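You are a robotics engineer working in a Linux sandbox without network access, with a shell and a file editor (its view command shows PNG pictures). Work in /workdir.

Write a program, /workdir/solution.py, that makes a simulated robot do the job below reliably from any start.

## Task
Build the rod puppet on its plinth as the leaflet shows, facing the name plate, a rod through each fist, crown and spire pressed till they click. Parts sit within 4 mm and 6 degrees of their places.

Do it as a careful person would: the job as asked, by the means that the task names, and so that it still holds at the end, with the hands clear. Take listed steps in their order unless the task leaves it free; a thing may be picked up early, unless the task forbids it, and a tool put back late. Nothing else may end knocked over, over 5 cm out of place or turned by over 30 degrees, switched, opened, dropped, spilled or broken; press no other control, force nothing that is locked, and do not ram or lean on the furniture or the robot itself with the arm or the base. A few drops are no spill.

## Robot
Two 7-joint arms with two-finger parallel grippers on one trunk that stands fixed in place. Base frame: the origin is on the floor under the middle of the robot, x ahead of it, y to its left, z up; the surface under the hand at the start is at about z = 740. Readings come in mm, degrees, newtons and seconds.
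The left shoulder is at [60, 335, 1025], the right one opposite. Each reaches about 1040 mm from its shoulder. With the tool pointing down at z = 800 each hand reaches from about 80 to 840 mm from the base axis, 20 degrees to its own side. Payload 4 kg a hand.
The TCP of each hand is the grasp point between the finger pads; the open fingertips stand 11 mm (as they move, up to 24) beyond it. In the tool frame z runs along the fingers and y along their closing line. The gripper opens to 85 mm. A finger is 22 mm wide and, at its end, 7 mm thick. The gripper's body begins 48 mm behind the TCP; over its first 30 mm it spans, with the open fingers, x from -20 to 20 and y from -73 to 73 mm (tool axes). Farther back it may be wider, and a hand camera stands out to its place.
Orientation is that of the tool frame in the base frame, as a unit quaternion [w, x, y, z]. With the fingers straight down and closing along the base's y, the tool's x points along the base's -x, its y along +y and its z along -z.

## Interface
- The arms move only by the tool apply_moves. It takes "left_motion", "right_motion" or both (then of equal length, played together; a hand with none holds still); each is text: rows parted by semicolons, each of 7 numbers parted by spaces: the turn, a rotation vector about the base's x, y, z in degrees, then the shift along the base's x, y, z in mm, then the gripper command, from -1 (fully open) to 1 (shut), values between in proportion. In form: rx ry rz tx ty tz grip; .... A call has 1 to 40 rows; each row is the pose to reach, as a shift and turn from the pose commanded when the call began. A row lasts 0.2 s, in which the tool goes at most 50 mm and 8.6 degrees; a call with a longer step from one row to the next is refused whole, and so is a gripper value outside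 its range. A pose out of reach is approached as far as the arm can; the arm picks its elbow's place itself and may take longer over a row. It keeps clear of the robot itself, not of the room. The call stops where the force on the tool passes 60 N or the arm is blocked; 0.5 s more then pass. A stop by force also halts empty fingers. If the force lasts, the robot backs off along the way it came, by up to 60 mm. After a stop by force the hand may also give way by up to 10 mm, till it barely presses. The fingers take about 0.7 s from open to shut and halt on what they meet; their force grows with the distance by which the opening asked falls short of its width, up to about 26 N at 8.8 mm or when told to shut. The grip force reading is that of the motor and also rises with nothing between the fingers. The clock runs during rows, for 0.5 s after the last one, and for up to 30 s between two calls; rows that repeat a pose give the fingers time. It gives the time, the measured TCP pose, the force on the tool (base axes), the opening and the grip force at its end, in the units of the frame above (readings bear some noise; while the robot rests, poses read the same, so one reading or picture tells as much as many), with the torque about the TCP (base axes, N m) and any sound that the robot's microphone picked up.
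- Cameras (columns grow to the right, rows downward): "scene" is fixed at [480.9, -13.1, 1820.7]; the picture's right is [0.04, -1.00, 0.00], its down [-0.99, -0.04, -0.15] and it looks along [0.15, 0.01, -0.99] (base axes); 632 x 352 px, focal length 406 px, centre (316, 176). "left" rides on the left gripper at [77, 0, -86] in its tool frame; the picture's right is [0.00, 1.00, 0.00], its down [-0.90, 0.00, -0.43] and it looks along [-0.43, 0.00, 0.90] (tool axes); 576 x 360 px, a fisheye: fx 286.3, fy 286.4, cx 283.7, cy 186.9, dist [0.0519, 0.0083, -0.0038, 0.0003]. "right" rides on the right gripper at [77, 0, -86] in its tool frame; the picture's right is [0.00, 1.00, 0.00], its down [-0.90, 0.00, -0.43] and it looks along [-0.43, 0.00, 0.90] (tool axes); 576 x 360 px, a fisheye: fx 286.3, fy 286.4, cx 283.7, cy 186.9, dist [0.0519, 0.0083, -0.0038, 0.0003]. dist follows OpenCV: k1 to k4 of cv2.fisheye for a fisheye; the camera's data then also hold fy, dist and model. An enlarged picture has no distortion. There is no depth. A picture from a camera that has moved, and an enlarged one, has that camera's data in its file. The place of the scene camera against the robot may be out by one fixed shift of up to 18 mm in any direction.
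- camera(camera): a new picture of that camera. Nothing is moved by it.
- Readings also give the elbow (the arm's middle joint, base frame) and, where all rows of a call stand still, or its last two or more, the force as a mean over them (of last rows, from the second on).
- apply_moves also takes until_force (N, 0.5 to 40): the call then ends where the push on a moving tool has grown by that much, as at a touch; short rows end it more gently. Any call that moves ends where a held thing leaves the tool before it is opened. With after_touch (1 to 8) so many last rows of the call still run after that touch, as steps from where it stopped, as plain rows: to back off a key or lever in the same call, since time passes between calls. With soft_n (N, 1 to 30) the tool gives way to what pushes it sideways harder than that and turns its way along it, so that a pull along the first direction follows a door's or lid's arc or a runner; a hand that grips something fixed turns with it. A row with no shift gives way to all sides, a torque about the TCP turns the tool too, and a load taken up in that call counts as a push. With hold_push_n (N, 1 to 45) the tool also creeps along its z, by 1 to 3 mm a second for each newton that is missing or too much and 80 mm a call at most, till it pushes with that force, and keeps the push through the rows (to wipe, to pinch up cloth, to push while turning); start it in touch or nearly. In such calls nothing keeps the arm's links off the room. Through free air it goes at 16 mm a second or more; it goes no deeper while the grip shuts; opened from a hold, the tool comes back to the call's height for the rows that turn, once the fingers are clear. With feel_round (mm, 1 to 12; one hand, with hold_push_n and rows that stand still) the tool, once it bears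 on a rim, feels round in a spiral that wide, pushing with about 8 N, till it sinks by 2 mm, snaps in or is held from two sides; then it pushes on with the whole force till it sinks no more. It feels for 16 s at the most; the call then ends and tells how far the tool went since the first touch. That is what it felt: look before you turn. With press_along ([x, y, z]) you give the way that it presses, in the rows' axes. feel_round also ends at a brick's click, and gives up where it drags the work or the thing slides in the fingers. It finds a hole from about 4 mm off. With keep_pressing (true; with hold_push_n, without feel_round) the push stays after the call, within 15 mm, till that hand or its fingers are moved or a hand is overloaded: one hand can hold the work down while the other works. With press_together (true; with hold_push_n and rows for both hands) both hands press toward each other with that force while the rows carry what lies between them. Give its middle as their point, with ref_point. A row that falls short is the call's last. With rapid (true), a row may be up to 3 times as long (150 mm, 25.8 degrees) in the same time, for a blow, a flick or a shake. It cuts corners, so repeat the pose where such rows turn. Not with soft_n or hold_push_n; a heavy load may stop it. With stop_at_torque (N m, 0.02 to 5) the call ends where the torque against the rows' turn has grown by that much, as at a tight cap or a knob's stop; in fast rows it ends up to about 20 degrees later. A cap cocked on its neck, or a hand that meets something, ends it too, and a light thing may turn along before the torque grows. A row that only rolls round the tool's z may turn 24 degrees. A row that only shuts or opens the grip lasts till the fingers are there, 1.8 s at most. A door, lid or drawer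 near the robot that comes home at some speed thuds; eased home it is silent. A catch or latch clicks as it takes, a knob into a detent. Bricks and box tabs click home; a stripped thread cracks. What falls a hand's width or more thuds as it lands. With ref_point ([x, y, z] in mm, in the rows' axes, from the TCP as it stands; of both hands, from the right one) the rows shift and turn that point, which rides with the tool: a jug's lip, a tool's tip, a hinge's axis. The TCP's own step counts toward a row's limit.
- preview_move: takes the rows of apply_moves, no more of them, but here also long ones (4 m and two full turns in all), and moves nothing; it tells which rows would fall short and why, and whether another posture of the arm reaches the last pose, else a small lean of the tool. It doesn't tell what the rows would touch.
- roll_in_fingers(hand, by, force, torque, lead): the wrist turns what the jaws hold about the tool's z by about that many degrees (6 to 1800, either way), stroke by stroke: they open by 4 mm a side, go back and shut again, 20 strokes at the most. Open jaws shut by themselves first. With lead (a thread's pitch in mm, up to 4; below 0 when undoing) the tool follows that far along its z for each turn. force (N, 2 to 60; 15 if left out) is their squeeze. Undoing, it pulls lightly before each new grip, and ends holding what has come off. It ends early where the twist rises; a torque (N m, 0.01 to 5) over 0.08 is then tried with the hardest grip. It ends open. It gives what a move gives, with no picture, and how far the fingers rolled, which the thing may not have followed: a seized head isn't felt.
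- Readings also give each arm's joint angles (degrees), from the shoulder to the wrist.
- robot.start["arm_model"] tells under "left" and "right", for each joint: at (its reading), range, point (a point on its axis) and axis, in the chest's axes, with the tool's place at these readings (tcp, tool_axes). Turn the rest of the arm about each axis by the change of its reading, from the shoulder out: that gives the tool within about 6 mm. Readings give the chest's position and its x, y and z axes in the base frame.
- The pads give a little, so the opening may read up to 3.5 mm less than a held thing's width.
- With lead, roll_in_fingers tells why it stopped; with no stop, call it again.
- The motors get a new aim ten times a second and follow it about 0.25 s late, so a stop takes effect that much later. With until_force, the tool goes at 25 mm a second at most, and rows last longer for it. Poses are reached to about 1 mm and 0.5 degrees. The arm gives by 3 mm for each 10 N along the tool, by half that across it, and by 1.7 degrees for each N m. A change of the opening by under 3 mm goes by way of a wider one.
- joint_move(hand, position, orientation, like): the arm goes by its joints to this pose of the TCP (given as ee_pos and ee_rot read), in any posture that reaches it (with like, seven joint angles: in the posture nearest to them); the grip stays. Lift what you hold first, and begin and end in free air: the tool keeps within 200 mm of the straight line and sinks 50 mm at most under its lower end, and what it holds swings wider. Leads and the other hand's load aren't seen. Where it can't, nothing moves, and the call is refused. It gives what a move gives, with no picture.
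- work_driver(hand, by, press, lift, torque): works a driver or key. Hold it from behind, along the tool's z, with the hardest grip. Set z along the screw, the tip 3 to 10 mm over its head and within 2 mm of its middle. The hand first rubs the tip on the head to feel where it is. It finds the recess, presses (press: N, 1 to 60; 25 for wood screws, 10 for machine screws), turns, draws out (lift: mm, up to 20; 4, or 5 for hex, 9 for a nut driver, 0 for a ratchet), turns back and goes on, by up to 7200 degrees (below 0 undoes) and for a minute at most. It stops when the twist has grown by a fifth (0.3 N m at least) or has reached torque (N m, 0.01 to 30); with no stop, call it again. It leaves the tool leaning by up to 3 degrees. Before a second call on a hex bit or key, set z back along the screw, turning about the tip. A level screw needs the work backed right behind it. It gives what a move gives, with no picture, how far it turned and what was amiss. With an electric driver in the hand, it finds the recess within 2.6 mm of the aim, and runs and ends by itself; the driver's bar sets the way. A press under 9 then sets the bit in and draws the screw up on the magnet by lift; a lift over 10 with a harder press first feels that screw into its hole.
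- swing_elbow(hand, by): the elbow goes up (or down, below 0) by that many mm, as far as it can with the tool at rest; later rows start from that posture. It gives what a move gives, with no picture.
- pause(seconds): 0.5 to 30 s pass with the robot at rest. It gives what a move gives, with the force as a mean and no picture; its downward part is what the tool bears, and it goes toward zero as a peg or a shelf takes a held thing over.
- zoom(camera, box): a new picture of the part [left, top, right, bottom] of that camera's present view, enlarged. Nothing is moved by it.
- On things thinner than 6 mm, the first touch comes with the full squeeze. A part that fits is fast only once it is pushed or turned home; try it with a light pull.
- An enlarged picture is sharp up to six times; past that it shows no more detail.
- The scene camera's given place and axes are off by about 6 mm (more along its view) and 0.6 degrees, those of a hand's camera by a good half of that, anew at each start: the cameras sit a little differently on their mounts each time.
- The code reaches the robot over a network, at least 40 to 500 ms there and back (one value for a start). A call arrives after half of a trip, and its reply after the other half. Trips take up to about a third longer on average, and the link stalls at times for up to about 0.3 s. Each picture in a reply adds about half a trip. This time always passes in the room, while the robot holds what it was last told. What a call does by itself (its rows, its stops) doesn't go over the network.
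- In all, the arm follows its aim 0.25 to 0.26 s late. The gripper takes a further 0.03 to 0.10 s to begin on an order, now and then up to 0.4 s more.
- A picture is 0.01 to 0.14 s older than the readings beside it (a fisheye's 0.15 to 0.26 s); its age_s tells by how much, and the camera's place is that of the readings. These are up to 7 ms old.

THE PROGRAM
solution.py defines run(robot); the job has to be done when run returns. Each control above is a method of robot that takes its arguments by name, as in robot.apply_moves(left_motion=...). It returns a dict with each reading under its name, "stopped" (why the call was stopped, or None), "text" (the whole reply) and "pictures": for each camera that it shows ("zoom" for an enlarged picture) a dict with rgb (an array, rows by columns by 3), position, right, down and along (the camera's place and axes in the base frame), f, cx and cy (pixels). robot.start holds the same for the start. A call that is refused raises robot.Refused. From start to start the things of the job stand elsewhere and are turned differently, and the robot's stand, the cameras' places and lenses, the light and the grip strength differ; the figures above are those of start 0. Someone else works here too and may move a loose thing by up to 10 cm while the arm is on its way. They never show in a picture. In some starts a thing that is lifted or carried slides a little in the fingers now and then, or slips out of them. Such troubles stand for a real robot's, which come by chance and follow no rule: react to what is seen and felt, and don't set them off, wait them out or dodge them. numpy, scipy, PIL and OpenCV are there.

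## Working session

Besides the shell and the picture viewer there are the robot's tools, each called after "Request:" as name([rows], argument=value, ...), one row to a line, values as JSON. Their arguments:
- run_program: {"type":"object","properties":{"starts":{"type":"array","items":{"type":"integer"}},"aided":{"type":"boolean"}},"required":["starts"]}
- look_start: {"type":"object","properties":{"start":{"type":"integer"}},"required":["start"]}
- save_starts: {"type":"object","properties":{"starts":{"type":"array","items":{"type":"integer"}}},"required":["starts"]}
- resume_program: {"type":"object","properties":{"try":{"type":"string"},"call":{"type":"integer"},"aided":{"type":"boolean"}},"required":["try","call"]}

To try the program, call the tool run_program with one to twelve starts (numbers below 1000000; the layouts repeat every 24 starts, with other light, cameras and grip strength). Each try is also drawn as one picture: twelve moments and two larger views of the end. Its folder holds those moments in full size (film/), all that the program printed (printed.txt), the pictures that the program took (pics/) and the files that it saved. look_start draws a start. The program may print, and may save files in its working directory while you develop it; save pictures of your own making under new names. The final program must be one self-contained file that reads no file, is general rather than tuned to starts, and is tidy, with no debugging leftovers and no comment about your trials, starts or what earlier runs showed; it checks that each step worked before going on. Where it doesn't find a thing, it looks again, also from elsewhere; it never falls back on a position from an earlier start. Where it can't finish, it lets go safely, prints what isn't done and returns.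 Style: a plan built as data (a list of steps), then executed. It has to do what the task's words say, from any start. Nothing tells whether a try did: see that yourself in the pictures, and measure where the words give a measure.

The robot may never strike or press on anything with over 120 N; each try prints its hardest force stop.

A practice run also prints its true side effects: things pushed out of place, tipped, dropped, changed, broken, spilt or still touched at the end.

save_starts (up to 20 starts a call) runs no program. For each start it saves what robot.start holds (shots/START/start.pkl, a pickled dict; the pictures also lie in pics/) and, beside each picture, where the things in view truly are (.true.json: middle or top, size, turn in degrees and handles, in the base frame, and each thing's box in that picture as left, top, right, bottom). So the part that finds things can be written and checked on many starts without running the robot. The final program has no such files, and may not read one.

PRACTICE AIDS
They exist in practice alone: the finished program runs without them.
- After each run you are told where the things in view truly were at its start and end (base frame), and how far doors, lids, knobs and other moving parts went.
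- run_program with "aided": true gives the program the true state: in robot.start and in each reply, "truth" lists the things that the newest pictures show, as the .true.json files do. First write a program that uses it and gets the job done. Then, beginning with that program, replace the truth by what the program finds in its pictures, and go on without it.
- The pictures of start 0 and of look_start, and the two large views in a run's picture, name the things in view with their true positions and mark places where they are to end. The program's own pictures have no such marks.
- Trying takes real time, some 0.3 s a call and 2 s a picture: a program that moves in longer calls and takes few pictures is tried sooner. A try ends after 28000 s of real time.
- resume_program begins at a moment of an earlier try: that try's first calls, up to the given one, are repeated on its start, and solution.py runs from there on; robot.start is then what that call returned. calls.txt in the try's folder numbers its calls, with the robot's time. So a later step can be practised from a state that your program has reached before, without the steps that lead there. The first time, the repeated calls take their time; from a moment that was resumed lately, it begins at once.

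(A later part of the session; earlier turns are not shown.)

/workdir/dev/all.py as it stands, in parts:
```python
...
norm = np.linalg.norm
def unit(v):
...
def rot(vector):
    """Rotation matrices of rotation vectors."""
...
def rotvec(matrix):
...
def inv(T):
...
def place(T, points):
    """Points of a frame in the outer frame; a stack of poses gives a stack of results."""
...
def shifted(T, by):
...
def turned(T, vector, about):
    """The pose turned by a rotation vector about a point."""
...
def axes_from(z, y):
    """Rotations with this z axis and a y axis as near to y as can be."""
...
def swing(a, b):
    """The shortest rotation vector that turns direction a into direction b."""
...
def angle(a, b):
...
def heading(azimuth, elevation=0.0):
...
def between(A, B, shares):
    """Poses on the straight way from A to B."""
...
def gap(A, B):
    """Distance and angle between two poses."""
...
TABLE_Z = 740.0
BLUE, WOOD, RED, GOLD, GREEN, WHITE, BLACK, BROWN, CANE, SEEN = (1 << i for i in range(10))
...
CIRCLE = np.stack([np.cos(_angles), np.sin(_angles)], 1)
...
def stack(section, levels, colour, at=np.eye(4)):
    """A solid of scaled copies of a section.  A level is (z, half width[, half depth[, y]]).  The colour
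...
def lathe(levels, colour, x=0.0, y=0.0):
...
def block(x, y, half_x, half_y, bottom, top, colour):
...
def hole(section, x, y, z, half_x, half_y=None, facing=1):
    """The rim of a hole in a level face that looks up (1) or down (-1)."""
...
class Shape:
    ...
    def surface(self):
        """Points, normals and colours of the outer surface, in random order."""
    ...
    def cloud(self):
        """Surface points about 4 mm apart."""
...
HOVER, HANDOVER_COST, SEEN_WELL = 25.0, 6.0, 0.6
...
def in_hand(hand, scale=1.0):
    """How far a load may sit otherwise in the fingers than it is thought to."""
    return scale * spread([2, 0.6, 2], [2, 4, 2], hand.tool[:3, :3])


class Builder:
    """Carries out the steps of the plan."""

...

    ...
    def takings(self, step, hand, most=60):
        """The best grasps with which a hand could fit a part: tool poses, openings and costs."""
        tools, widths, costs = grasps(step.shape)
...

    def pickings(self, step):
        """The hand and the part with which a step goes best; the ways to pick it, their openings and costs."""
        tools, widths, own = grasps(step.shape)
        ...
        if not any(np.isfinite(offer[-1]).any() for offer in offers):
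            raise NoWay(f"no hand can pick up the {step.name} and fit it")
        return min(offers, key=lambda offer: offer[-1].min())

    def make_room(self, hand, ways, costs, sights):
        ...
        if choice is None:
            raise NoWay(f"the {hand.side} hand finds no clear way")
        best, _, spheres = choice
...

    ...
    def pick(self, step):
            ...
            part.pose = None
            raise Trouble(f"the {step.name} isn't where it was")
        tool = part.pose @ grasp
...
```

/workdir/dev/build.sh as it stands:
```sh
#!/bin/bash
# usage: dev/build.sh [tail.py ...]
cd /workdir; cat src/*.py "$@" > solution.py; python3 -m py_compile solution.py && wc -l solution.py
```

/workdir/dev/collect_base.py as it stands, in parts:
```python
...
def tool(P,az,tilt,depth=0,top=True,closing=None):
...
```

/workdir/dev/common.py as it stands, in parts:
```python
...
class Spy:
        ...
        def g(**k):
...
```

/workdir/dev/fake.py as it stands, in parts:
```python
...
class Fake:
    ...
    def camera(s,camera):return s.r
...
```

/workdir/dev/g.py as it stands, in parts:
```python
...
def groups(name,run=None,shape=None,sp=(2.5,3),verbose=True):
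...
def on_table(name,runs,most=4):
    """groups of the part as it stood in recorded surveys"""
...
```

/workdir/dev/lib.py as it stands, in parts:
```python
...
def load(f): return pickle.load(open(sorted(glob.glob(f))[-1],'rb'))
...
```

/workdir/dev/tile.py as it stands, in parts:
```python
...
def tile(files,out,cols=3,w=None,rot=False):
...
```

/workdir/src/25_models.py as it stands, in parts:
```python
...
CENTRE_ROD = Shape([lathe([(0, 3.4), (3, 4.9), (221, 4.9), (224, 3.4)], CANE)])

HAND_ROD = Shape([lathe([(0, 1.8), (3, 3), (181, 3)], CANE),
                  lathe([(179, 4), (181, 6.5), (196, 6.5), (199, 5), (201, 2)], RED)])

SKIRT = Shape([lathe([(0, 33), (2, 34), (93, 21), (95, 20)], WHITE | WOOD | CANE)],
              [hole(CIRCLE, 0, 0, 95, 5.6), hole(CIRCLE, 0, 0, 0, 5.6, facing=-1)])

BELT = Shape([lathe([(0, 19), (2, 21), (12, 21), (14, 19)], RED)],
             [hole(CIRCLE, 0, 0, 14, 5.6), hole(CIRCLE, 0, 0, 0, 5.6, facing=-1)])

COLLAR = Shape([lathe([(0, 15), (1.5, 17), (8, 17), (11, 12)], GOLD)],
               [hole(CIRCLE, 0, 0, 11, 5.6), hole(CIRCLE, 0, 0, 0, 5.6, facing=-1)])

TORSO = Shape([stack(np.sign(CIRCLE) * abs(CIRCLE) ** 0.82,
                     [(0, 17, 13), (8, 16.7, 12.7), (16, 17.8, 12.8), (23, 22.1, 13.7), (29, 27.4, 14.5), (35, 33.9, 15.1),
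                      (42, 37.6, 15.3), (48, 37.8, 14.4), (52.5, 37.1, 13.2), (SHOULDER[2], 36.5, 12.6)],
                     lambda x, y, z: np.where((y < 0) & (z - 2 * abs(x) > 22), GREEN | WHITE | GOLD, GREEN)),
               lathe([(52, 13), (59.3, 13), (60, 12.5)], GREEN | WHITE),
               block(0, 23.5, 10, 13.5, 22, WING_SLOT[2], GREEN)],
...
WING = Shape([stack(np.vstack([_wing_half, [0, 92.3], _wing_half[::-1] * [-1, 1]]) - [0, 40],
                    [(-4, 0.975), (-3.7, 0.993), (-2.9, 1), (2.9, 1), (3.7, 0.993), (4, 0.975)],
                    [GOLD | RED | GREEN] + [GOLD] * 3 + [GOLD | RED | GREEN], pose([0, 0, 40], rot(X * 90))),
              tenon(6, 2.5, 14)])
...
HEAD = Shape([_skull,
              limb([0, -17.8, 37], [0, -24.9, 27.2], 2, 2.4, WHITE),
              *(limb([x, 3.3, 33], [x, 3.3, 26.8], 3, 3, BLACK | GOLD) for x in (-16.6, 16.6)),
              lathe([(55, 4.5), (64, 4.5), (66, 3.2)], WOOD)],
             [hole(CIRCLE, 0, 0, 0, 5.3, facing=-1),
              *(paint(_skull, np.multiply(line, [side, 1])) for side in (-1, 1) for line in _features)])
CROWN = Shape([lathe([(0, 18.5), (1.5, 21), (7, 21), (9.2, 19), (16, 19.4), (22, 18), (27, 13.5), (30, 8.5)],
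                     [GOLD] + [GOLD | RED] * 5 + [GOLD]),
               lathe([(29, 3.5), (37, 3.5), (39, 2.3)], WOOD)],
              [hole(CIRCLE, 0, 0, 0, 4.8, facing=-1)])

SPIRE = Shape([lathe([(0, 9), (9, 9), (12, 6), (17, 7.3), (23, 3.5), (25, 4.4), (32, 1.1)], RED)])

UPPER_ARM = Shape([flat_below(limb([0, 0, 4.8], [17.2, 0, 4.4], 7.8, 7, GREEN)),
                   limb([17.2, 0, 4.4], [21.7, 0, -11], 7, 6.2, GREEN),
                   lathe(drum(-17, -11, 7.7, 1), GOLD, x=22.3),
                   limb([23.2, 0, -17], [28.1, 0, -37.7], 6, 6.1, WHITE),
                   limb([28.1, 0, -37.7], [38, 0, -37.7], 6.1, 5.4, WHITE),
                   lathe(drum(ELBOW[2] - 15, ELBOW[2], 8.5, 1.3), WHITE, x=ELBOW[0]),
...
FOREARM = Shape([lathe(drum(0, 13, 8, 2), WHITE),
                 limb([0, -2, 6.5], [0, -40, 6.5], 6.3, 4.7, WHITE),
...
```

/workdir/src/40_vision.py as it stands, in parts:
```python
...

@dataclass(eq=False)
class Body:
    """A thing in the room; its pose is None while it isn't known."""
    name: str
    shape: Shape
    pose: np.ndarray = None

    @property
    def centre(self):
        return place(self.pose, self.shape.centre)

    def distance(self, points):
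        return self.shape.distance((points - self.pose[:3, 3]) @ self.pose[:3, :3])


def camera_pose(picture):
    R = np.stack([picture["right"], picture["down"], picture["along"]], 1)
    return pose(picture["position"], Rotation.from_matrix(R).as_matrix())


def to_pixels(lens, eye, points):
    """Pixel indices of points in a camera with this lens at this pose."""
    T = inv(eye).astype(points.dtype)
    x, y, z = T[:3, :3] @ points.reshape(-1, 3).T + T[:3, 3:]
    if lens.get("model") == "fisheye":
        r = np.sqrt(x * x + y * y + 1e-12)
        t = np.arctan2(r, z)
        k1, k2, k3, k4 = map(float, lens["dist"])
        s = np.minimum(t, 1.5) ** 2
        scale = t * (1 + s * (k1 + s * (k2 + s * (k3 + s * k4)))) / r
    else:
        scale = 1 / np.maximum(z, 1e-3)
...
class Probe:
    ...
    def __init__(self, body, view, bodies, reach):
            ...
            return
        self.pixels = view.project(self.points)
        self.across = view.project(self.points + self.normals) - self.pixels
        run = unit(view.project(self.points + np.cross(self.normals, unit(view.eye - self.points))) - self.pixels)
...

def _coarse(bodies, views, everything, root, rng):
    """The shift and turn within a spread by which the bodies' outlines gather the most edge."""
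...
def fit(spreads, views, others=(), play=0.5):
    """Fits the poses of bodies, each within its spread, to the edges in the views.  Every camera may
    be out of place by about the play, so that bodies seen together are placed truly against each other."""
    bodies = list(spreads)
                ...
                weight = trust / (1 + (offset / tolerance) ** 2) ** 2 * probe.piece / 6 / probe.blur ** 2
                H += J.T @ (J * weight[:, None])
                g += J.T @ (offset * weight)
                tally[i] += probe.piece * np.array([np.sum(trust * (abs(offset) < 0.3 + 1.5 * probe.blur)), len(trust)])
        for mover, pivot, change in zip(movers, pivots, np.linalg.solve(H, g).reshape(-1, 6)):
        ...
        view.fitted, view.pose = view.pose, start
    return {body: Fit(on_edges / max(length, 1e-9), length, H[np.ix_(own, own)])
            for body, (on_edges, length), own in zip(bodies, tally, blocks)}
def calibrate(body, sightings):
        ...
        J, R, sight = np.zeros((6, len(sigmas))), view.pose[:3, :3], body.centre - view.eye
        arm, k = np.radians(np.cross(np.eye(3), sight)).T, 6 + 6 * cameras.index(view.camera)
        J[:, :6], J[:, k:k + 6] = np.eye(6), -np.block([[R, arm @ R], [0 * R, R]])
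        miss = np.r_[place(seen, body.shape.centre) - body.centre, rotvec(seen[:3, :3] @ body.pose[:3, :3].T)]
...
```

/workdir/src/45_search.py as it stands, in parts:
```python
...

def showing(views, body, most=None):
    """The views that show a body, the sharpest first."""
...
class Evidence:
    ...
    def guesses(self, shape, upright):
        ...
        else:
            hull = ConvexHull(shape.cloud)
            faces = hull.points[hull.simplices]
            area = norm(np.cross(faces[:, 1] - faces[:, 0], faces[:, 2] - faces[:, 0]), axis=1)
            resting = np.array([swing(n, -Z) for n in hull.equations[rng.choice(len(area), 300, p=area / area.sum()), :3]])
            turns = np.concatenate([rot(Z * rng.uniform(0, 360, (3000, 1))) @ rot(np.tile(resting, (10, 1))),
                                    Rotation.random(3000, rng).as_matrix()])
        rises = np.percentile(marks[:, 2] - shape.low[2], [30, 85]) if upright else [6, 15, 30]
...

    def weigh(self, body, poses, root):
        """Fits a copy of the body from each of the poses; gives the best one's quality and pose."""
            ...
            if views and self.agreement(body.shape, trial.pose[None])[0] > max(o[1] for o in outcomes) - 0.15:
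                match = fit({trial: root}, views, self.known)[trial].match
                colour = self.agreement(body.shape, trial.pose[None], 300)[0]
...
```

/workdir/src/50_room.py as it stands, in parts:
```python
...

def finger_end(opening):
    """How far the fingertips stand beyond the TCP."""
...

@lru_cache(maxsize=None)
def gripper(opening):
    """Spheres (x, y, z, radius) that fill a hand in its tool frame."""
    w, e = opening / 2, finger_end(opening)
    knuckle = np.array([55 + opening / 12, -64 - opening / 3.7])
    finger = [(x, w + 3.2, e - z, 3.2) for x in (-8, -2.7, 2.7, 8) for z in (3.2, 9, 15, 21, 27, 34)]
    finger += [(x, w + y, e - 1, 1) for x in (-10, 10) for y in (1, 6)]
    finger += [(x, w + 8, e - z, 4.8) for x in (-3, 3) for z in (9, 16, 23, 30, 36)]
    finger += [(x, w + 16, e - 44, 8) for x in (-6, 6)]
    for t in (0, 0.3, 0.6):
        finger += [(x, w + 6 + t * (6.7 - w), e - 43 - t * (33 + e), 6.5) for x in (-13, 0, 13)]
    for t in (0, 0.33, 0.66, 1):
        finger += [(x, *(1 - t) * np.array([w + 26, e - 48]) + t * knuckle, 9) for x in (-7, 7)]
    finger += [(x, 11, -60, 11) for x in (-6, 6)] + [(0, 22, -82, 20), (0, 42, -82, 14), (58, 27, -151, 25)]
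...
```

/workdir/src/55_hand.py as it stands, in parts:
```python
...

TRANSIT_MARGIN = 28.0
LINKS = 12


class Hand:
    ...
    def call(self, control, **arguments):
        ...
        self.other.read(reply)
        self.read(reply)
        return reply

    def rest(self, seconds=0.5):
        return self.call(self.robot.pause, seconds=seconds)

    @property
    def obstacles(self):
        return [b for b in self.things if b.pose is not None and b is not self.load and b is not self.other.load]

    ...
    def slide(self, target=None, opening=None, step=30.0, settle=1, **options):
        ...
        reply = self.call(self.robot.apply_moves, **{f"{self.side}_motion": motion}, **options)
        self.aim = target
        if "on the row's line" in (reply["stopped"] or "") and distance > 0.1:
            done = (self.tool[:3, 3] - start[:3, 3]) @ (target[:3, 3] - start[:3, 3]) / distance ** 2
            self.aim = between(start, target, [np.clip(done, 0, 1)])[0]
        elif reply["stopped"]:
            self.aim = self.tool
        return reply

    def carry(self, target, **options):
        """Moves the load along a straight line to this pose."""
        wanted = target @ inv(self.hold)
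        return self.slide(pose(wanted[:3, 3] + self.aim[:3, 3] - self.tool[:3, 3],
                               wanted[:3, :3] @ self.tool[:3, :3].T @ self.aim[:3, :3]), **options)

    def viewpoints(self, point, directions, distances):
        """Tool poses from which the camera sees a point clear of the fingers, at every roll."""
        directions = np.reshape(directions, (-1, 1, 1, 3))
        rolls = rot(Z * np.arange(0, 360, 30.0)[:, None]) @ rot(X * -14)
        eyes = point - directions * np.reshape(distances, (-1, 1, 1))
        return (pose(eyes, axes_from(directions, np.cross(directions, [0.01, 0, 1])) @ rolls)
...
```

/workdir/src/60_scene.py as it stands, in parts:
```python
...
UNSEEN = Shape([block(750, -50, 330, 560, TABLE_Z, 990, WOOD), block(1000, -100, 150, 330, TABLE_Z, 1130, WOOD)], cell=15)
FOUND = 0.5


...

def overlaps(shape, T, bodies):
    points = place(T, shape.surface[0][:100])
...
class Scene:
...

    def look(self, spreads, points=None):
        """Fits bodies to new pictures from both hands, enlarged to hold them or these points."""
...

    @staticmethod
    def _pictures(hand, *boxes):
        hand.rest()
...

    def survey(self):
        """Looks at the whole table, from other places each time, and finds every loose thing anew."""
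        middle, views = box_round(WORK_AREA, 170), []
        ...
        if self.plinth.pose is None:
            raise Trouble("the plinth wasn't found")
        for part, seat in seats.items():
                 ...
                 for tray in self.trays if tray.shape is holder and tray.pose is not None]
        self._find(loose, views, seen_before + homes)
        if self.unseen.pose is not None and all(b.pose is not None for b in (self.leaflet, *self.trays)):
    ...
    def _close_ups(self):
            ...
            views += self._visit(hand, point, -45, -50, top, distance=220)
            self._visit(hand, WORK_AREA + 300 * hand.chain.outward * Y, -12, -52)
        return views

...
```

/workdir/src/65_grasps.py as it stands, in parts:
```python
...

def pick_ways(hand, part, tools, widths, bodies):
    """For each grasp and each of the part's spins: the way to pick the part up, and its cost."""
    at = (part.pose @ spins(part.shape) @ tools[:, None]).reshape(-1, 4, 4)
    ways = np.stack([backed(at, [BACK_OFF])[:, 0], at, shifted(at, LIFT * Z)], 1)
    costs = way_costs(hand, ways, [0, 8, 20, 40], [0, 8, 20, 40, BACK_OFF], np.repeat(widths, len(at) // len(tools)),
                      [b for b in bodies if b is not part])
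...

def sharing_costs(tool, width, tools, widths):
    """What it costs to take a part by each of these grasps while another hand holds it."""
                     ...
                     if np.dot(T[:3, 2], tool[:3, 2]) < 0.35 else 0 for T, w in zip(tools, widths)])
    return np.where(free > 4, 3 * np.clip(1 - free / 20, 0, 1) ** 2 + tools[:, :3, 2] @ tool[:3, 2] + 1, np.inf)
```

```bash
cd /workdir; python3 - <<'E'
p='src/25_models.py';s=open(p).read()
s=s.replace("lathe([(0, 1.8), (3, 3), (181, 3)], CANE),\n                  lathe([(179, 4), (181, 6.5), (196, 6.5), (199, 5), (201, 2)], RED)","lathe([(0, 1.5), (3, 3), (179, 3)], CANE),\n                  lathe([(177.3, 4.2), (179.2, 6.5), (196.7, 6.5), (201, 3)], RED)")
s=s.replace("[(0, 33), (2, 34), (93, 21), (95, 20)], WHITE | WOOD | CANE","[(0, 33), (2, 34), (30, 29.5), (93, 20.1), (95, 19.3)], WHITE | WOOD | CANE")
s=s.replace("[(0, 19), (2, 21), (12, 21), (14, 19)], RED)],\n             [hole(CIRCLE, 0, 0, 14, 5.6), hole(CIRCLE, 0, 0, 0, 5.6, facing=-1)]","[(0, 19.1), (2, 21.1), (12, 21.1), (14, 19.1)], RED)],\n             [hole(CIRCLE, 0, 0, 14, 5.4), hole(CIRCLE, 0, 0, 0, 5.4, facing=-1)]")
s=s.replace("[(0, 15), (1.5, 17), (8, 17), (11, 12)], GOLD)],\n               [hole(CIRCLE, 0, 0, 11, 5.6), hole(CIRCLE, 0, 0, 0, 5.6, facing=-1)]","[(0, 16.2), (0.7, 16.8), (8, 16.8), (11, 13)], GOLD)],\n               [hole(CIRCLE, 0, 0, 11, 5.4), hole(CIRCLE, 0, 0, 0, 5.4, facing=-1)]")
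s=s.replace("[(0, 9), (9, 9), (12, 6), (17, 7.3), (23, 3.5), (25, 4.4), (32, 1.1)], RED","[(0, 9), (10, 9), (12.5, 6.4), (17, 7.4), (24, 4.3), (32, 1.1)], RED")
open(p,'w').write(s)

p='src/40_vision.py';s=open(p).read()
a=s.index('@dataclass\nclass Fit:');b=s.index('def _coarse(')
s=s[:a]+'''@dataclass
class Fit:
    """How well a fitted body matches the pictures: the share of its outline that lies on edges, the
    length of outline in sight, and the information on its shift and turn about its centre.  'errors'
    are its rows of a square root of the covariance of all that was fitted together."""
    match: float
    length: float
    information: np.ndarray
    errors: np.ndarray
    centre: np.ndarray

    def errors_at(self, point):
        return self.errors[:3] + lever(point - self.centre) @ self.errors[3:]


def lever(arm):
    """The matrix that tells how a small turn moves the end of an arm."""
    return np.radians(np.cross(np.eye(3), arm)).T


def nudged(T, change, about):
    return shifted(turned(T, change[3:], about), change[:3])


def spread(shift, turn, axes=np.eye(3), arm=np.zeros(3)):
    """A square root of the covariance of a shift and a turn whose deviations lie along these axes,
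    for a centre that lies at the end of an arm from the pivot."""
    return np.block([[axes * shift, lever(arm) @ axes * turn], [np.zeros((3, 3)), axes * turn]])


'''+s[b:]
s=s.replace('''                H += J.T @ (J * weight[:, None])
                g += J.T @ (offset * weight)
''','''                swell, firmness = weight * probe.rim, weight @ probe.rim + probe.blur ** -2
                H += J.T @ (J * weight[:, None]) - np.outer(swell @ J, swell @ J) / firmness
                g += J.T @ (offset * weight) - (swell @ J) * (swell @ offset) / firmness
''')
s=s.replace('''    return {body: Fit(on_edges / max(length, 1e-9), length, H[np.ix_(own, own)])''','''    errors = np.linalg.cholesky(np.linalg.inv(H))
    return {body: Fit(on_edges / max(length, 1e-9), length, H[np.ix_(own, own)], errors[own], body.centre)''')
s=s.replace('''be out of place by about the play, so that bodies seen together are placed truly against each other."""''','''be out of place by about the play, so that bodies seen together are placed truly against each other,
    and every outline may be swollen by about the blur."""''')
s=s.replace('''        self.pixels = view.project(self.points)
''','''        self.pixels, self.rim = view.project(self.points), colours > 0
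''')
s=s.replace('''        arm, k = np.radians(np.cross(np.eye(3), sight)).T, 6 + 6 * cameras.index(view.camera)
        J[:, :6], J[:, k:k + 6] = np.eye(6), -np.block([[R, arm @ R], [0 * R, R]])''','''        k = 6 + 6 * cameras.index(view.camera)
        J[:, :6], J[:, k:k + 6] = np.eye(6), -spread(1, 1, R, sight)''')
open(p,'w').write(s)

p='src/45_search.py';s=open(p).read()
s=s.replace('''            hull = ConvexHull(shape.cloud)
            faces = hull.points[hull.simplices]
            area = norm(np.cross(faces[:, 1] - faces[:, 0], faces[:, 2] - faces[:, 0]), axis=1)
            resting = np.array([swing(n, -Z) for n in hull.equations[rng.choice(len(area), 300, p=area / area.sum()), :3]])
            turns = np.concatenate([rot(Z * rng.uniform(0, 360, (3000, 1))) @ rot(np.tile(resting, (10, 1))),
''','''            turns = np.concatenate([rot(Z * rng.uniform(0, 360, (3000, 1))) @ np.tile(rests(shape), (10, 1, 1)),
''')
s=s.replace('''def showing(''','''@lru_cache(maxsize=None)
def rests(shape):
    """Rotations in which a shape may come to lie on a table, the likely ones more often."""
    hull, weight = ConvexHull(shape.cloud), shape.surface[0].mean(0)
    downs = Rotation.random(300, np.random.default_rng(0)).apply(Z)
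    for _ in range(40):
        downs = downs[:, None] + 0.06 * np.vstack([np.zeros(3), DIRECTIONS[::6]])
        heights = (unit(downs) @ (hull.points[hull.vertices] - weight).T).max(-1)
        downs = unit(downs[np.arange(len(downs)), heights.argmin(1)])
    return rot([swing(down, -Z) for down in downs])


def showing(''')
open(p,'w').write(s)

p='src/55_hand.py';s=open(p).read()
s=s.replace('''TRANSIT_MARGIN = 28.0
LINKS = 12
''','''TRANSIT_MARGIN = 28.0
LINKS = 12
EMPTY = 2.5
''')
s=s.replace('''        self.read(reply)
        return reply

    def rest(''','''        self.read(reply)
        for hand in (self, self.other):
            if hand.load and hand.width < EMPTY:
                lost, hand.load, hand.aim = hand.load, None, hand.tool
                lost.pose = None
                raise Lost(f"the {lost.name} slipped out of the fingers")
        return reply

    def rest(''')
s=s.replace('''        self.aim = target
        if "on the row's line" in (reply["stopped"] or "") and distance > 0.1:
            done = (self.tool[:3, 3] - start[:3, 3]) @ (target[:3, 3] - start[:3, 3]) / distance ** 2
            self.aim = between(start, target, [np.clip(done, 0, 1)])[0]
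        elif reply["stopped"]:
            self.aim = self.tool
        return reply
''','''        self.aim = target
        if "on the row's line" in (reply["stopped"] or "") and distance > 0.1:
            done = (self.tool[:3, 3] - start[:3, 3]) @ (target[:3, 3] - start[:3, 3]) / distance ** 2
            self.aim = between(start, target, [np.clip(done, 0, 1)])[0]
        elif reply["stopped"]:
            self.aim = self.tool
        return reply

    def open(self):
        if self.opening < 85 and not self.load:
            self.slide(opening=85)

    def let_go(self):
        """Opens the fingers a little and draws them back along themselves."""
        self.load = None
        self.slide(opening=self.width + FINGER_PLAY, settle=2)
        self.slide(backed(self.aim, [25])[0], step=4, settle=0, until_force=8)
        self.slide(backed(self.aim, [BACK_OFF - 25])[0], step=15)
''')
open(p,'w').write(s)

p='src/50_room.py';s=open(p).read()
s=s.replace('''def finger_end(''','''class Lost(Trouble):
    """A thing isn't where it was thought to be."""


def finger_end(''')
open(p,'w').write(s)

p='src/60_scene.py';s=open(p).read()
a=s.index('    def look(self');b=s.index('    @staticmethod\n    def _pictures')
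s=s[:a]+'''    def pictures(self, *boxes):
        """New views from both hands, enlarged to hold each of these sets of points."""
        self.hands[0].rest()
        return [view for box in boxes for hand in self.hands if (view := hand.camera.view(box))]

    def locate(self, spreads, views):
        """Fits bodies to views; a load that has slid too far for that is first sought by its colours."""
        before = {body: body.pose for body in spreads}
        fits = fit(spreads, views, self.known, play=1.5)
        for hand in self.hands:
            if (part := hand.load) in spreads:
                if fits[part].match < SEEN_WELL:
                    evidence = Evidence(views, [b for b in self.known if b is not part], self.table)
                    guesses = [part.pose, *evidence.climb(part.shape, before[part][None], ANY_WAY)]
                    quality, T = evidence.weigh(part, guesses, spread(2, 5), play=1.5)
                    part.pose = T if quality else before[part]
                    fits = fit(spreads, views, self.known, play=1.5)
                hand.hold = inv(hand.tool) @ part.pose
        return fits

    def missed(self, views, bodies):
        """Those of the bodies whose places these views show empty."""
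        return [body for body in bodies if Evidence(showing(views, body), [b for b in self.known if b is not body])
                .agreement(body.shape, body.pose[None])[0] < GONE]

    def park(self, hand, avoid=None):
        """Takes a hand up to its own side of the table."""
        poses = hand.viewpoints(WORK_AREA + 330 * hand.chain.outward * Y,
                                heading(np.array([-12, 10, -35]) * hand.chain.outward, -52), [440, 520])
        hand.go(poses[:, None], margin=20, avoid=avoid)

'''+s[b:]
s=s.replace("FOUND = 0.5\n","FOUND, SEEN_WELL, GONE = 0.5, 0.55, -0.55\n")
s=s.replace('''def overlaps(''','''def extent(*bodies, margin=8):
    return np.vstack([place(body.pose, body.shape.cloud) + side * margin for body in bodies for side in (-1, 1)])


def overlaps(''')
s=s.replace('''    def survey(self):
        """Looks at the whole table, from other places each time, and finds every loose thing anew."""''','''    def survey(self, seats_in_use=()):
        """Looks at the whole table, from other places each time, and finds every loose thing anew."""''')
s=s.replace('''        self._find(loose, views, seen_before + homes)''','''        self._find(loose, views, seen_before + homes + [(shape, self.plinth.pose @ seat) for shape, seat in seats_in_use])''')
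s=s.replace('''            self._visit(hand, WORK_AREA + 300 * hand.chain.outward * Y, -12, -52)
''','''            self.park(hand)
''')
s=s.replace('''            raise Trouble("the plinth wasn't found")''','''            raise Lost("the plinth wasn't found")''')
open(p,'w').write(s)
p='src/45_search.py';s=open(p).read()
s=s.replace("def weigh(self, body, poses, root):","def weigh(self, body, poses, root, play=0.5):").replace("views, self.known)[trial].match","views, self.known, play)[trial].match")
open(p,'w').write(s)

p='src/65_grasps.py';s=open(p).read()
s=s.replace("def pick_ways(hand, part, tools, widths, bodies):","def pick_ways(hand, part, lift, tools, widths, bodies):").replace("shifted(at, LIFT * Z)], 1)\n    costs = way_costs(hand, ways, [0, 8, 20, 40]","shifted(at, lift * Z)], 1)\n    costs = way_costs(hand, ways, [0, 8, 20, 40]")
open(p,'w').write(s)
E
cat > src/90_plan.py <<'E'

# -------------------------------------------------------------------------------------------- plan

@dataclass
class Step:
    """One part and its seat in the puppet's frame.  'through' names what it has to enter on its way
    down, each with the height above the seat at which they meet."""
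    name: str
    shape: Shape
    position: tuple
    through: dict
    yaw: float = 0.0
    tenon: bool = False
    clicks: bool = False

    @property
    def seat(self):
        return pose(self.position, rot(Z * self.yaw))

    @property
    def rise(self):
        return max(self.through.values())

    @property
    def tip(self):
        """The point of the part that goes in first."""
        return -Z * self.rise * self.tenon


PLAN = [
    Step("centre rod", CENTRE_ROD, (0, 0, -24), {"plinth": 24}),
    Step("skirt", SKIRT, (0, 0, 0), {"centre rod": 200}),
    Step("belt", BELT, (0, 0, 95), {"centre rod": 105}),
    Step("torso", TORSO, (0, 0, 109), {"centre rod": 91}),
    Step("wing", WING, (0, 30, 148.8), {"torso": 14}, tenon=True),
    Step("collar", COLLAR, (0, 0, 169), {"centre rod": 31}),
    Step("left upper arm", UPPER_ARM, (28, 0, 162.2), {"torso": 14}, tenon=True),
    Step("right upper arm", UPPER_ARM, (-28, 0, 162.2), {"torso": 14}, yaw=180, tenon=True),
    Step("left forearm", FOREARM, (72, 0, 132.2), {"left upper arm": 14}, tenon=True),
    Step("right forearm", FOREARM, (-72, 0, 132.2), {"right upper arm": 14}, tenon=True),
    Step("left hand rod", HAND_ROD, (72, -50, -24), {"left forearm": 167.7, "plinth": 24}),
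    Step("right hand rod", HAND_ROD, (-72, -50, -24), {"right forearm": 167.7, "plinth": 24}),
    Step("head", HEAD, (0, 0, 180), {"centre rod": 20}),
    Step("crown", CROWN, (0, 0, 236), {"head": 10}, clicks=True),
    Step("spire", SPIRE, (0, 0, 266), {"crown": 9}, clicks=True),
]
SEATS = {"plinth": np.eye(4), **{step.name: step.seat for step in PLAN}}
E
cat > src/95_work.py <<'E'

# -------------------------------------------------------------------------------------------- work

HOVER, NEAR, ENTRY = 25.0, 5.0, 6.0
HANDOVER_COST, ATTEMPTS = 6.0, 7
TOUCH, CLICK_FORCES = 4.0, (15, 25, 38)
SIGHTLINES = heading(np.arange(-120, 121, 20)[:, None], [-15, -30, -45, -60]).reshape(-1, 3)
MEETING_SPOTS = [(540, 0, 1060), (520, 110, 1000), (520, -110, 1000), (560, 0, 1150)]
TAPS = [(0, 0, 0), (0, 0, 0), (1.4, 0, 0), (-1.4, 0, 0), (0, 1.4, 0), (0, -1.4, 0)]


def in_hand(hand, scale=1.0):
    """How far a load may sit otherwise in the fingers than it is thought to."""
    arm = hand.load.centre - hand.tool[:3, 3]
    return scale * spread([2.5, 1.2, 2.5], np.array([4, 5, 4]) * min(1, 60 / (norm(arm) + 1)), hand.tool[:3, :3], arm)


def offset(shape, T, seat):
    """How far a part at this pose is from a seat, in mm and degrees."""
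    turn = angle(T[:3, 2], seat[:3, 2]) if shape.round else gap(T, seat)[1]
    return norm(place(T, shape.centre) - place(seat, shape.centre)), turn


class Builder:
    """Carries out the steps of the plan."""

    def __init__(self, robot):
        self.robot = robot
        self.scene = Scene(robot, [Body(step.name, step.shape) for step in PLAN])
        self.hands, self.plinth = self.scene.hands, self.scene.plinth
        self.bodies = {body.name: body for body in self.scene.things}
        self.rng = np.random.default_rng(0)
        self.doubts = 0

    def seat(self, step):
        return self.plinth.pose @ step.seat

    def others(self, *bodies):
        return [b for b in self.scene.known if b not in bodies]

    def varied(self, costs):
        """The costs, shaken the more the oftener the present step has gone wrong."""
        return costs + min(self.doubts, 3) * self.rng.random(np.shape(costs))

    # Choosing hands and grasps

    def placings(self, step, hand, tools, widths):
        return place_ways(hand, step.shape, self.seat(step), step.rise + HOVER, tools, widths,
                          self.others(self.bodies[step.name]))

    def takings(self, step, hand, most=60):
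        """The best grasps with which a hand could fit a part: tool poses, openings and costs."""
        tools, widths, costs = grasps(step.shape)
        costs = costs + self.placings(step, hand, tools, widths)[1].min(1)
        turns = spins(step.shape)[::3]
        best = np.repeat(shortlist(tools, costs, most // min(len(turns), 4)), len(turns))
        return np.tile(turns, (len(best) // len(turns), 1, 1)) @ tools[best], widths[best], costs[best]

    def lift(self, step, part):
        """How far a part has to be raised to come free."""
        return max(LIFT, step.rise + HOVER) if norm((part.pose - self.seat(step))[:2, 3]) < 10 else LIFT

    def pickings(self, step):
        """The hand and the part with which a step goes best; the ways to pick it, their openings and costs."""
        tools, widths, own = grasps(step.shape)
        parts = [p for p in self.scene.loose if p.shape is step.shape]
        if not parts:
            raise Lost(f"the {step.name} wasn't found")
        offers = []
        for part, hand in itertools.product(parts, self.hands):
            ways, costs = pick_ways(hand, part, self.lift(step, part), tools, widths, self.scene.known)
            rows = np.flatnonzero(np.isfinite(costs.min(1)))
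            if len(rows):
                onward = self.placings(step, hand, tools[rows], widths[rows])[1].min(1)
                offers.append((hand, part, rows, ways[rows], costs[rows] + self.varied(own[rows, None]), onward))
        direct = min([np.min(costs.min(1) + onward) for *_, costs, onward in offers], default=0)
        takings = {}
        for hand, _, rows, _, costs, onward in offers:
            if costs.min() + HANDOVER_COST + 3 < direct:
                if hand not in takings:
                    takings[hand] = self.takings(step, hand.other)
                for i in shortlist(tools[rows], costs.min(1), 25):
                    shared = sharing_costs(tools[rows[i]], widths[rows[i]], *takings[hand][:2]) + takings[hand][2]
                    onward[i] = min(onward[i], HANDOVER_COST + shared.min(initial=np.inf), 60)
        offers = [(hand, part, ways.reshape(-1, 3, 4, 4), np.repeat(widths[rows], ways.shape[1]),
                   (costs + onward[:, None]).ravel()) for hand, part, rows, ways, costs, onward in offers]
        if not any(np.isfinite(offer[-1]).any() for offer in offers):
            raise Lost(f"no hand can pick up the {step.name}")
        return min(offers, key=lambda offer: offer[-1].min())

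    # The second hand as an eye

    @staticmethod
    def best_way(hand, ways, costs):
        """The number of the way that a hand would take, and its spheres along it."""
        for best, _, spheres in hand.choices(ways, costs, 2.0):
            return best, spheres
        raise NoWay(f"the {hand.side} hand finds no clear way")

    def watch(self, hand, sights, spheres, rival, rivalry=3.0):
        """Puts a hand clear of the other's spheres along its way, where its camera has a good view of
        some bodies, each given with a point that matters, across the view of a rival eye."""
        focus = np.mean([point for _, point in sights], 0)
        busy = spheres.reshape(-1, 4) + [0, 0, 0, 45]
        solids = self.others(hand.other.load, *(body for body, _ in sights))
        patches = []
        for body, point in sights:
            points, normals = place(body.pose, body.shape.surface[0][:1500]), body.shape.surface[1][:1500]
            near = np.argsort(norm(points - point, axis=1))[:300:5]
            patches.append((points[near], normals[near] @ body.pose[:3, :3].T))

        def blindness(eye):
            cost = rivalry * abs(unit(focus - rival) @ unit(focus - eye))
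            for points, normals in patches:
                facing = np.sum(normals * unit(eye - points), 1) > 0.2
                cost += 6 * np.mean(np.r_[hidden((points + 3 * normals)[facing], eye, solids, spheres[0]), 1])
            return cost + abs(angle(eye - focus, Z) - 60) / 25 + norm(focus - eye) / 250

        poses = hand.viewpoints(focus, SIGHTLINES, [330, 430])
        costs = np.repeat(self.varied([blindness(eye) for eye in (poses @ hand.camera.mount)[::12, :3, 3]]), 12)
        eye, sight = hand.camera.pose[:3, 3], hand.camera.pose[:3, :3] @ rot(X * 14) @ Z
        if angle(focus - eye, sight) < 17 and apart(hand.spheres(), busy) > 0 and not self.doubts:
            poses, costs = np.concatenate([poses, hand.tool[None]]), np.r_[costs, blindness(eye) - 1.5]
        hand.open()
        hand.go(poses[:, None], costs, 15, busy)

    # Taking hold

    def grip(self, hand, part, grasp, width):
        """From a little way back, closes the fingers on a part."""
        way = backed(part.pose @ grasp, [40, 20, 8, 0])
        if finger_room(way[None], width + FINGER_PLAY, self.others(part))[0] < 0:
            raise Trouble(f"the fingers have no room at the {part.name}")
        hand.slide(way[0], width + FINGER_PLAY, step=12, settle=3)
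        hand.slide(way[2], step=4, settle=0, until_force=5)
        hand.slide(shifted(way[3], (hand.aim - hand.tool)[:3, 3]), step=2, until_force=5)
        if gap(hand.tool, way[3])[0] > 3:
            hand.slide(way[0], step=8)
            raise Lost(f"the fingers met something on their way to the {part.name}")
        hand.slide(opening=0)
        if not max(width - 5, EMPTY) < hand.width < width + 3:
            hand.slide(opening=max(width, hand.width) + FINGER_PLAY, settle=3)
            hand.slide(way[0], step=8)
            raise Lost(f"the fingers didn't close on the {part.name}")
        hand.load, hand.hold = part, inv(hand.tool) @ part.pose

    def pick(self, step):
        """Picks up a part for the step, and tells which hand has it."""
        hand, found, ways, widths, costs = self.pickings(step)
        part = self.bodies[step.name]
        part.pose, found.pose = found.pose, part.pose
        hand.open()
        best, spheres = self.best_way(hand, ways, costs)
        self.watch(hand.other, [(part, part.centre)], spheres, (ways[best, 0] @ hand.camera.mount)[:3, 3])
        if not self.doubts:
            near = [b for b in self.scene.loose if norm((b.centre - part.centre)[:2]) < 230]
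            for body in self.scene.missed(self.scene.pictures(extent(*near)), near):
                raise Lost(f"the {body.name} isn't where it was")
        best = hand.go(ways, costs)
        grasp, lift = inv(part.pose) @ ways[best, 1], self.lift(step, part)
        views = self.scene.pictures(extent(part, margin=12))
        if (self.scene.locate({part: spread([2.5, 2.5, 1.5], [2, 2, 3])}, views)[part].match < SEEN_WELL
                or self.scene.missed(views, [part])):
            part.pose = None
            raise Lost(f"the {step.name} isn't where it was")
        self.grip(hand, part, grasp, widths[best])
        hand.slide(shifted(hand.aim, lift * Z), step=6)
        return hand

    def hand_over(self, step, giver):
        """Passes the part to the other hand in a grasp with which that can fit it."""
        taker, part = giver.other, giver.load
        tools, widths, costs = self.takings(step, taker)
        costs = self.varied(costs + sharing_costs(inv(giver.hold), giver.width, tools, widths))
        rows = np.argsort(costs)[:min(10, np.isfinite(costs).sum())]
        if not len(rows):
            raise Stuck(f"neither hand can fit the {step.name} as it is held")
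        tools, widths, costs = tools[rows], widths[rows], costs[rows]
        pointings = heading(-giver.chain.outward * np.array([[20], [45], [70], [95]]), [10, -15, -40, -65]).reshape(-1, 1, 3)
        turns = axes_from(pointings, np.cross(pointings, Z)) @ rot(Z * np.arange(0, 360, 30.0)[:, None])
        gives = backed(pose(np.reshape(MEETING_SPOTS, (-1, 1, 3)), turns.reshape(-1, 3, 3)).reshape(-1, 4, 4), [0, BACK_OFF])
        effort = giver.efforts(gives)[0].min(1)
        gives = gives[np.argsort(effort)[:300]]
        takes = backed(gives[:, :1] @ giver.hold @ tools, [BACK_OFF, 0])
        totals = np.array([taker.efforts(ways)[0].min(1) for ways in takes]) + costs
        totals[clearance(moved(takes[:, :, 0], gripper(85)), self.others(part)) < 15] = np.inf
        busy = self.best_way(giver, gives, totals.min(1))[1].reshape(-1, 4) + [0, 0, 0, 35]
        taker.open()
        if apart(taker.spheres(), busy) < 0:
            self.scene.park(taker, busy)
        meeting = giver.go(gives, totals.min(1), 25)
        best = taker.go(takes[meeting, :, :1], totals[meeting], 3)
        if self.scene.locate({part: in_hand(giver)}, self.scene.pictures(extent(part, margin=12)))[part].match < SEEN_WELL:
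            raise Trouble(f"the {step.name} can't be made out in the fingers")
        if np.isinf(sharing_costs(inv(giver.hold), giver.width, tools[[best]], widths[[best]], 1)[0]):
            raise Trouble(f"the {step.name} has slid in the fingers")
        self.grip(taker, part, tools[best], widths[best])
        giver.let_go()
        return taker

    def set_down(self, hand):
        """Lays the load on a free spot of the table."""
        part, shape = hand.load, hand.load.shape
        spots = SPOTS[::5, ::5].reshape(-1, 3) + Z * (TABLE_Z + 10)
        spots = spots[Evidence([], [], self.scene.table).overhang(spots) < -shape.radius - 40]
        spots = spots[clearance(spots[:, None], self.others(part), 200.0, False) > shape.radius + 25]
        if not len(spots):
            raise NoWay(f"there is no room to lay the {part.name} down")
        turns = rot(Z * self.rng.uniform(0, 360, (1500, 1))) @ np.tile(rests(shape), (5, 1, 1))
        places = spots[self.rng.integers(len(spots), size=len(turns))] - turns @ shape.centre
        places[:, 2] = TABLE_Z - (turns[:, 2] @ shape.cloud.T).min(1)
        at = pose(places, turns) @ inv(hand.hold)
        ways = np.stack([shifted(at, 45 * Z), at, backed(at, [BACK_OFF])[:, 0]], 1)
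        costs = way_costs(hand, ways, [0, 20], [0, 20, BACK_OFF], np.full(len(ways), hand.width), self.others(part))
        self.scene.park(hand.other, hand.spheres())
        best = hand.go(ways, costs)
        hand.slide(shifted(ways[best, 1], 12 * Z), step=4, until_force=TOUCH)
        hand.slide(shifted(hand.aim, -20 * Z), step=1, until_force=TOUCH)
        hand.let_go()

    # Fitting a part

    def entry(self, step, mate):
        """The pose at which the part's tip just meets its mate as that stands now."""
        met = mate.pose @ inv(SEATS[mate.name]) @ shifted(step.seat, step.through[mate.name] * Z)
        spun = self.bodies[step.name].pose if step.shape.round else self.seat(step)
        return met if step.tenon else pose(met[:3, 3], rot(swing(spun[:3, 2], Z)) @ spun[:3, :3])

    def goal(self, step, mate):
        """The pose at which the part sits in its mate, with the mate drawn straight as far as it is loose."""
        T, seat = self.entry(step, mate) @ pose(-step.through[mate.name] * Z), self.seat(step)
        if step.tenon:
            return turned(T, Z * rotvec(seat[:3, :3] @ T[:3, :3].T)[2], mate.pose[:3, 3])
        return T if step.clicks else shifted(T, (seat - T)[:3, 3] * [1, 1, 0])

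    def sight(self, step, hand, mate, scale, earlier=()):
        """Measures the load against its mate.  Gives the views and the doubt that is left, in mm."""
        part, gate = hand.load, place(self.entry(step, mate), step.tip)
        views = [*earlier, *self.scene.pictures(extent(part, mate, self.plinth),
                                                np.vstack([box_round(p, 32, 70) for p in (gate, place(part.pose, step.tip))]))]
        spreads = {part: in_hand(hand, scale), mate: scale * spread([2, 2, 1.5], [1.5, 1.5, 3]),
                   self.plinth: spread(1.5 * scale, [0.1, 0.1, 0.5 * scale])}
        fits = self.scene.locate(spreads, views)
        for body in (part, mate):
            if fits[body].match < SEEN_WELL and fits[body].length > 30:
                raise (Trouble if body is part else Lost)(f"the {body.name} can't be made out")
        errors = fits[part].errors_at(place(part.pose, step.tip)) - fits[mate].errors_at(gate)
        return views, norm(errors[:2], 2)

    def line_up(self, step, hand, mate, twice):
        """Brings the load's tip close over the place where it enters the mate."""
        for scale, height in ((1, HOVER / 2), (0.6, NEAR), (0.4, NEAR), (0.4, NEAR)):
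            views, doubt = self.sight(step, hand, mate, scale)
            wanted = self.entry(step, mate) @ pose(height * Z)
            if norm((place(wanted, step.tip) - place(hand.load.pose, step.tip))[:2]) < 2 and gap(wanted, hand.load.pose)[1] < 2:
                break
            hand.carry(wanted, step=2.5, until_force=TOUCH)
        if doubt > 0.45 or twice:
            sights = [(body, place(self.entry(step, mate), step.tip)) for body in (hand.load, mate)]
            with contextlib.suppress(NoWay):
                self.watch(hand.other, sights, hand.spheres(loaded=False)[None], hand.other.camera.pose[:3, 3], 9)
                self.sight(step, hand, mate, 0.7, views)
        hand.carry(self.entry(step, mate) @ pose(NEAR * Z), step=2, until_force=TOUCH)

    def lower(self, hand, target, step, idle, slack=1.0):
        """Lowers the load to a pose, giving way to what pushes it aside.  Tells whether it came within
        the slack of it, and by how much it gave way."""
        give = np.zeros(3)
        for _ in range(6):
            stopped = hand.carry(shifted(target, give), step=step, until_force=TOUCH)["stopped"]
            if not stopped or hand.load.pose[2, 3] - target[2, 3] < slack:
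                return True, give
            hand.rest()
            side = (hand.force - idle) * [1, 1, 0]
            if norm(side) < 1 or norm(give) > 4:
                break
            give = give + unit(side) * np.clip(0.2 * norm(side), 0.6, 1.5)
            hand.slide(shifted(hand.aim, 0.5 * Z + unit(side) * 0.6), step=1)
            step = min(step, 2)
        return False, give

    def enter(self, step, hand, mate):
        """Gets the load's tip into the mate; gives the force on the free hand and how far it was led aside."""
        for attempt, tap in enumerate(np.array(TAPS)):
            if attempt < 2:
                self.line_up(step, hand, mate, attempt == 1)
            entry = shifted(self.entry(step, mate), tap)
            hand.carry(entry @ pose(2 * Z), step=1, until_force=TOUCH)
            hand.rest()
            idle, depth = hand.force, 4 if step.clicks else ENTRY
            done, give = self.lower(hand, entry @ pose(-depth * Z), 0.7, idle)
            if done:
                return idle, tap + give
            hand.carry(entry @ pose(NEAR * Z), step=2)
        raise Trouble(f"the {step.name} doesn't go into the {mate.name}")

    def press(self, step, hand, goal):
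        """Presses the load home till it clicks."""
        for force in CLICK_FORCES:
            reply = hand.carry(shifted(goal, -(3 + 0.3 * force) * Z), step=0.8, until_force=force)
            hand.slide(pose(hand.tool[:3, 3] + 2 * Z, hand.aim[:3, :3]), step=2)
            if "click" in reply["text"]:
                return
        raise Trouble(f"the {step.name} didn't click")

    def insert(self, step, hand):
        """Lowers the load from over its seat, through all its mates, until it rests."""
        heights = [rise + HOVER / 2 for rise in step.through.values()][1:] + [0]
        for name, height in zip(step.through, heights):
            mate = self.bodies[name]
            idle, give = self.enter(step, hand, mate)
            goal = shifted(self.goal(step, mate), give * (name == "plinth" or step.tenon or step.clicks))
            if step.clicks:
                return self.press(step, hand, goal)
            if hand.load.pose[2, 3] - goal[2, 3] > height + 12:
                done, give = self.lower(hand, shifted(goal, (height or 7) * Z), 4, idle, 5)
                goal = shifted(goal, give)
            if not height and not self.lower(hand, shifted(goal, -1.5 * Z), 0.7, idle, 3.5)[0]:
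                self.sight(step, hand, mate, 1)
                if hand.load.pose[2, 3] - self.goal(step, mate)[2, 3] > 2:
                    raise Trouble(f"the {step.name} sticks above its seat")

    def fit_part(self, step, hand):
        """Carries the load to the puppet, fits it and lets go."""
        part = hand.load
        ways, costs = (v[0] for v in self.placings(step, hand, inv(hand.hold)[None], [hand.width]))
        best, spheres = self.best_way(hand, ways, costs := self.varied(costs))
        there = Body(part.name, part.shape, ways[best, 0] @ hand.hold)
        sights = [(there, place(there.pose, step.tip))]
        sights += [(self.bodies[name], place(self.seat(step), step.tip + rise * Z)) for name, rise in step.through.items()]
        self.watch(hand.other, sights, spheres[:, :len(hand.spheres(loaded=False))], (ways[best, 0] @ hand.camera.mount)[:3, 3])
        top = ways[hand.go(ways, costs), 0, 2, 3]
        try:
            self.insert(step, hand)
        except Trouble:
            if hand.load:
                hand.slide(shifted(hand.aim, Z * max(top - hand.aim[2, 3], 0)), step=5, until_force=10)
            else:
                hand.slide(opening=30, settle=2)
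                hand.slide(backed(hand.aim, [BACK_OFF])[0], step=5, until_force=8)
            raise
        hand.let_go()

    def sits(self, step, tolerance=(3.5, 5)):
        """Whether a part stands within tolerance of its seat."""
        part = self.bodies[step.name]
        return part.pose is not None and np.all(np.less(offset(step.shape, part.pose, self.seat(step)), tolerance))

    def check(self, step):
        """Looks whether the part that was let go sits in its place."""
        part, mate = self.bodies[step.name], self.bodies[next(iter(step.through))]
        views = self.scene.pictures(extent(part, mate, self.plinth), extent(part, margin=20))
        spreads = {part: spread(1.5, [2, 2, 2]), mate: spread(1.5, [1, 1, 2.5]), self.plinth: spread(1.5, [0.1, 0.1, 0.5])}
        if self.scene.locate(spreads, views)[part].match < SEEN_WELL or not self.sits(step, (7, 9)):
            raise Lost(f"the {step.name} doesn't sit in its place")

    def attempt(self, step):
        hand = next((h for h in self.hands if h.load), None) or self.pick(step)
        for _ in range(2):
            if self.placings(step, hand, inv(hand.hold)[None], [hand.width])[1].min() < 14 + 3 * self.doubts:
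                break
            hand = self.hand_over(step, hand)
        self.fit_part(step, hand)
        self.check(step)

    def carry_out(self, step):
        """Does one step; after a trouble it looks again and tries another way."""
        lost, stuck = self.plinth.pose is None, False
        for self.doubts in range(ATTEMPTS):
            try:
                for hand in self.hands:
                    if hand.load and (stuck or self.doubts == 4):
                        self.set_down(hand)
                        lost = True
                    hand.open()
                if lost:
                    self.scene.survey([(step.shape, step.seat)])
                    if self.sits(step, (7, 9)) and not step.clicks and not any(h.load for h in self.hands):
                        break
                lost = stuck = False
                self.attempt(step)
                break
            except (Trouble, self.robot.Refused) as trouble:
                print(f"{step.name}: {trouble}")
                lost, stuck = lost or isinstance(trouble, Lost), isinstance(trouble, Stuck)
        else:
            raise Trouble(f"the {step.name} couldn't be fitted")
        self.scene.built.append(self.bodies[step.name])

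    def stand_clear(self):
        """Lays down what is still held and takes both hands away."""
        for hand in sorted(self.hands, key=lambda h: h.load is None):
            with contextlib.suppress(Trouble, self.robot.Refused):
                if hand.load:
                    self.set_down(hand)
                self.scene.park(hand)


def run(robot):
    builder = Builder(robot)
    try:
        for step in PLAN:
            builder.carry_out(step)
    except Trouble as trouble:
        print(f"Stopped, as {trouble}.  Not done:", ", ".join(step.name for step in PLAN[len(builder.scene.built):]))
    builder.stand_clear()
E
python3 - <<'E'
p='/workdir/src/50_room.py';s=open(p).read()
s=s.replace('''def finger_end(''','''class Stuck(Trouble):
    """A part is held in a way that is of no use."""


def finger_end(''')
open(p,'w').write(s)
p='/workdir/src/60_scene.py';s=open(p).read()
s=s.replace('''    def pictures(self''','''    @property
    def loose(self):
        return [b for b in self.known if b in self.parts and b not in self.built + [hand.load for hand in self.hands]]

    def pictures(self''')
open(p,'w').write(s)
p='/workdir/src/65_grasps.py';s=open(p).read()
s=s.replace("def sharing_costs(tool, width, tools, widths):","def sharing_costs(tool, width, tools, widths, least=4):").replace("np.where(free > 4, 3 *","np.where(free > least, 3 *")
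open(p,'w').write(s)
E
dev/build.sh
```

```text
2096 solution.py
```

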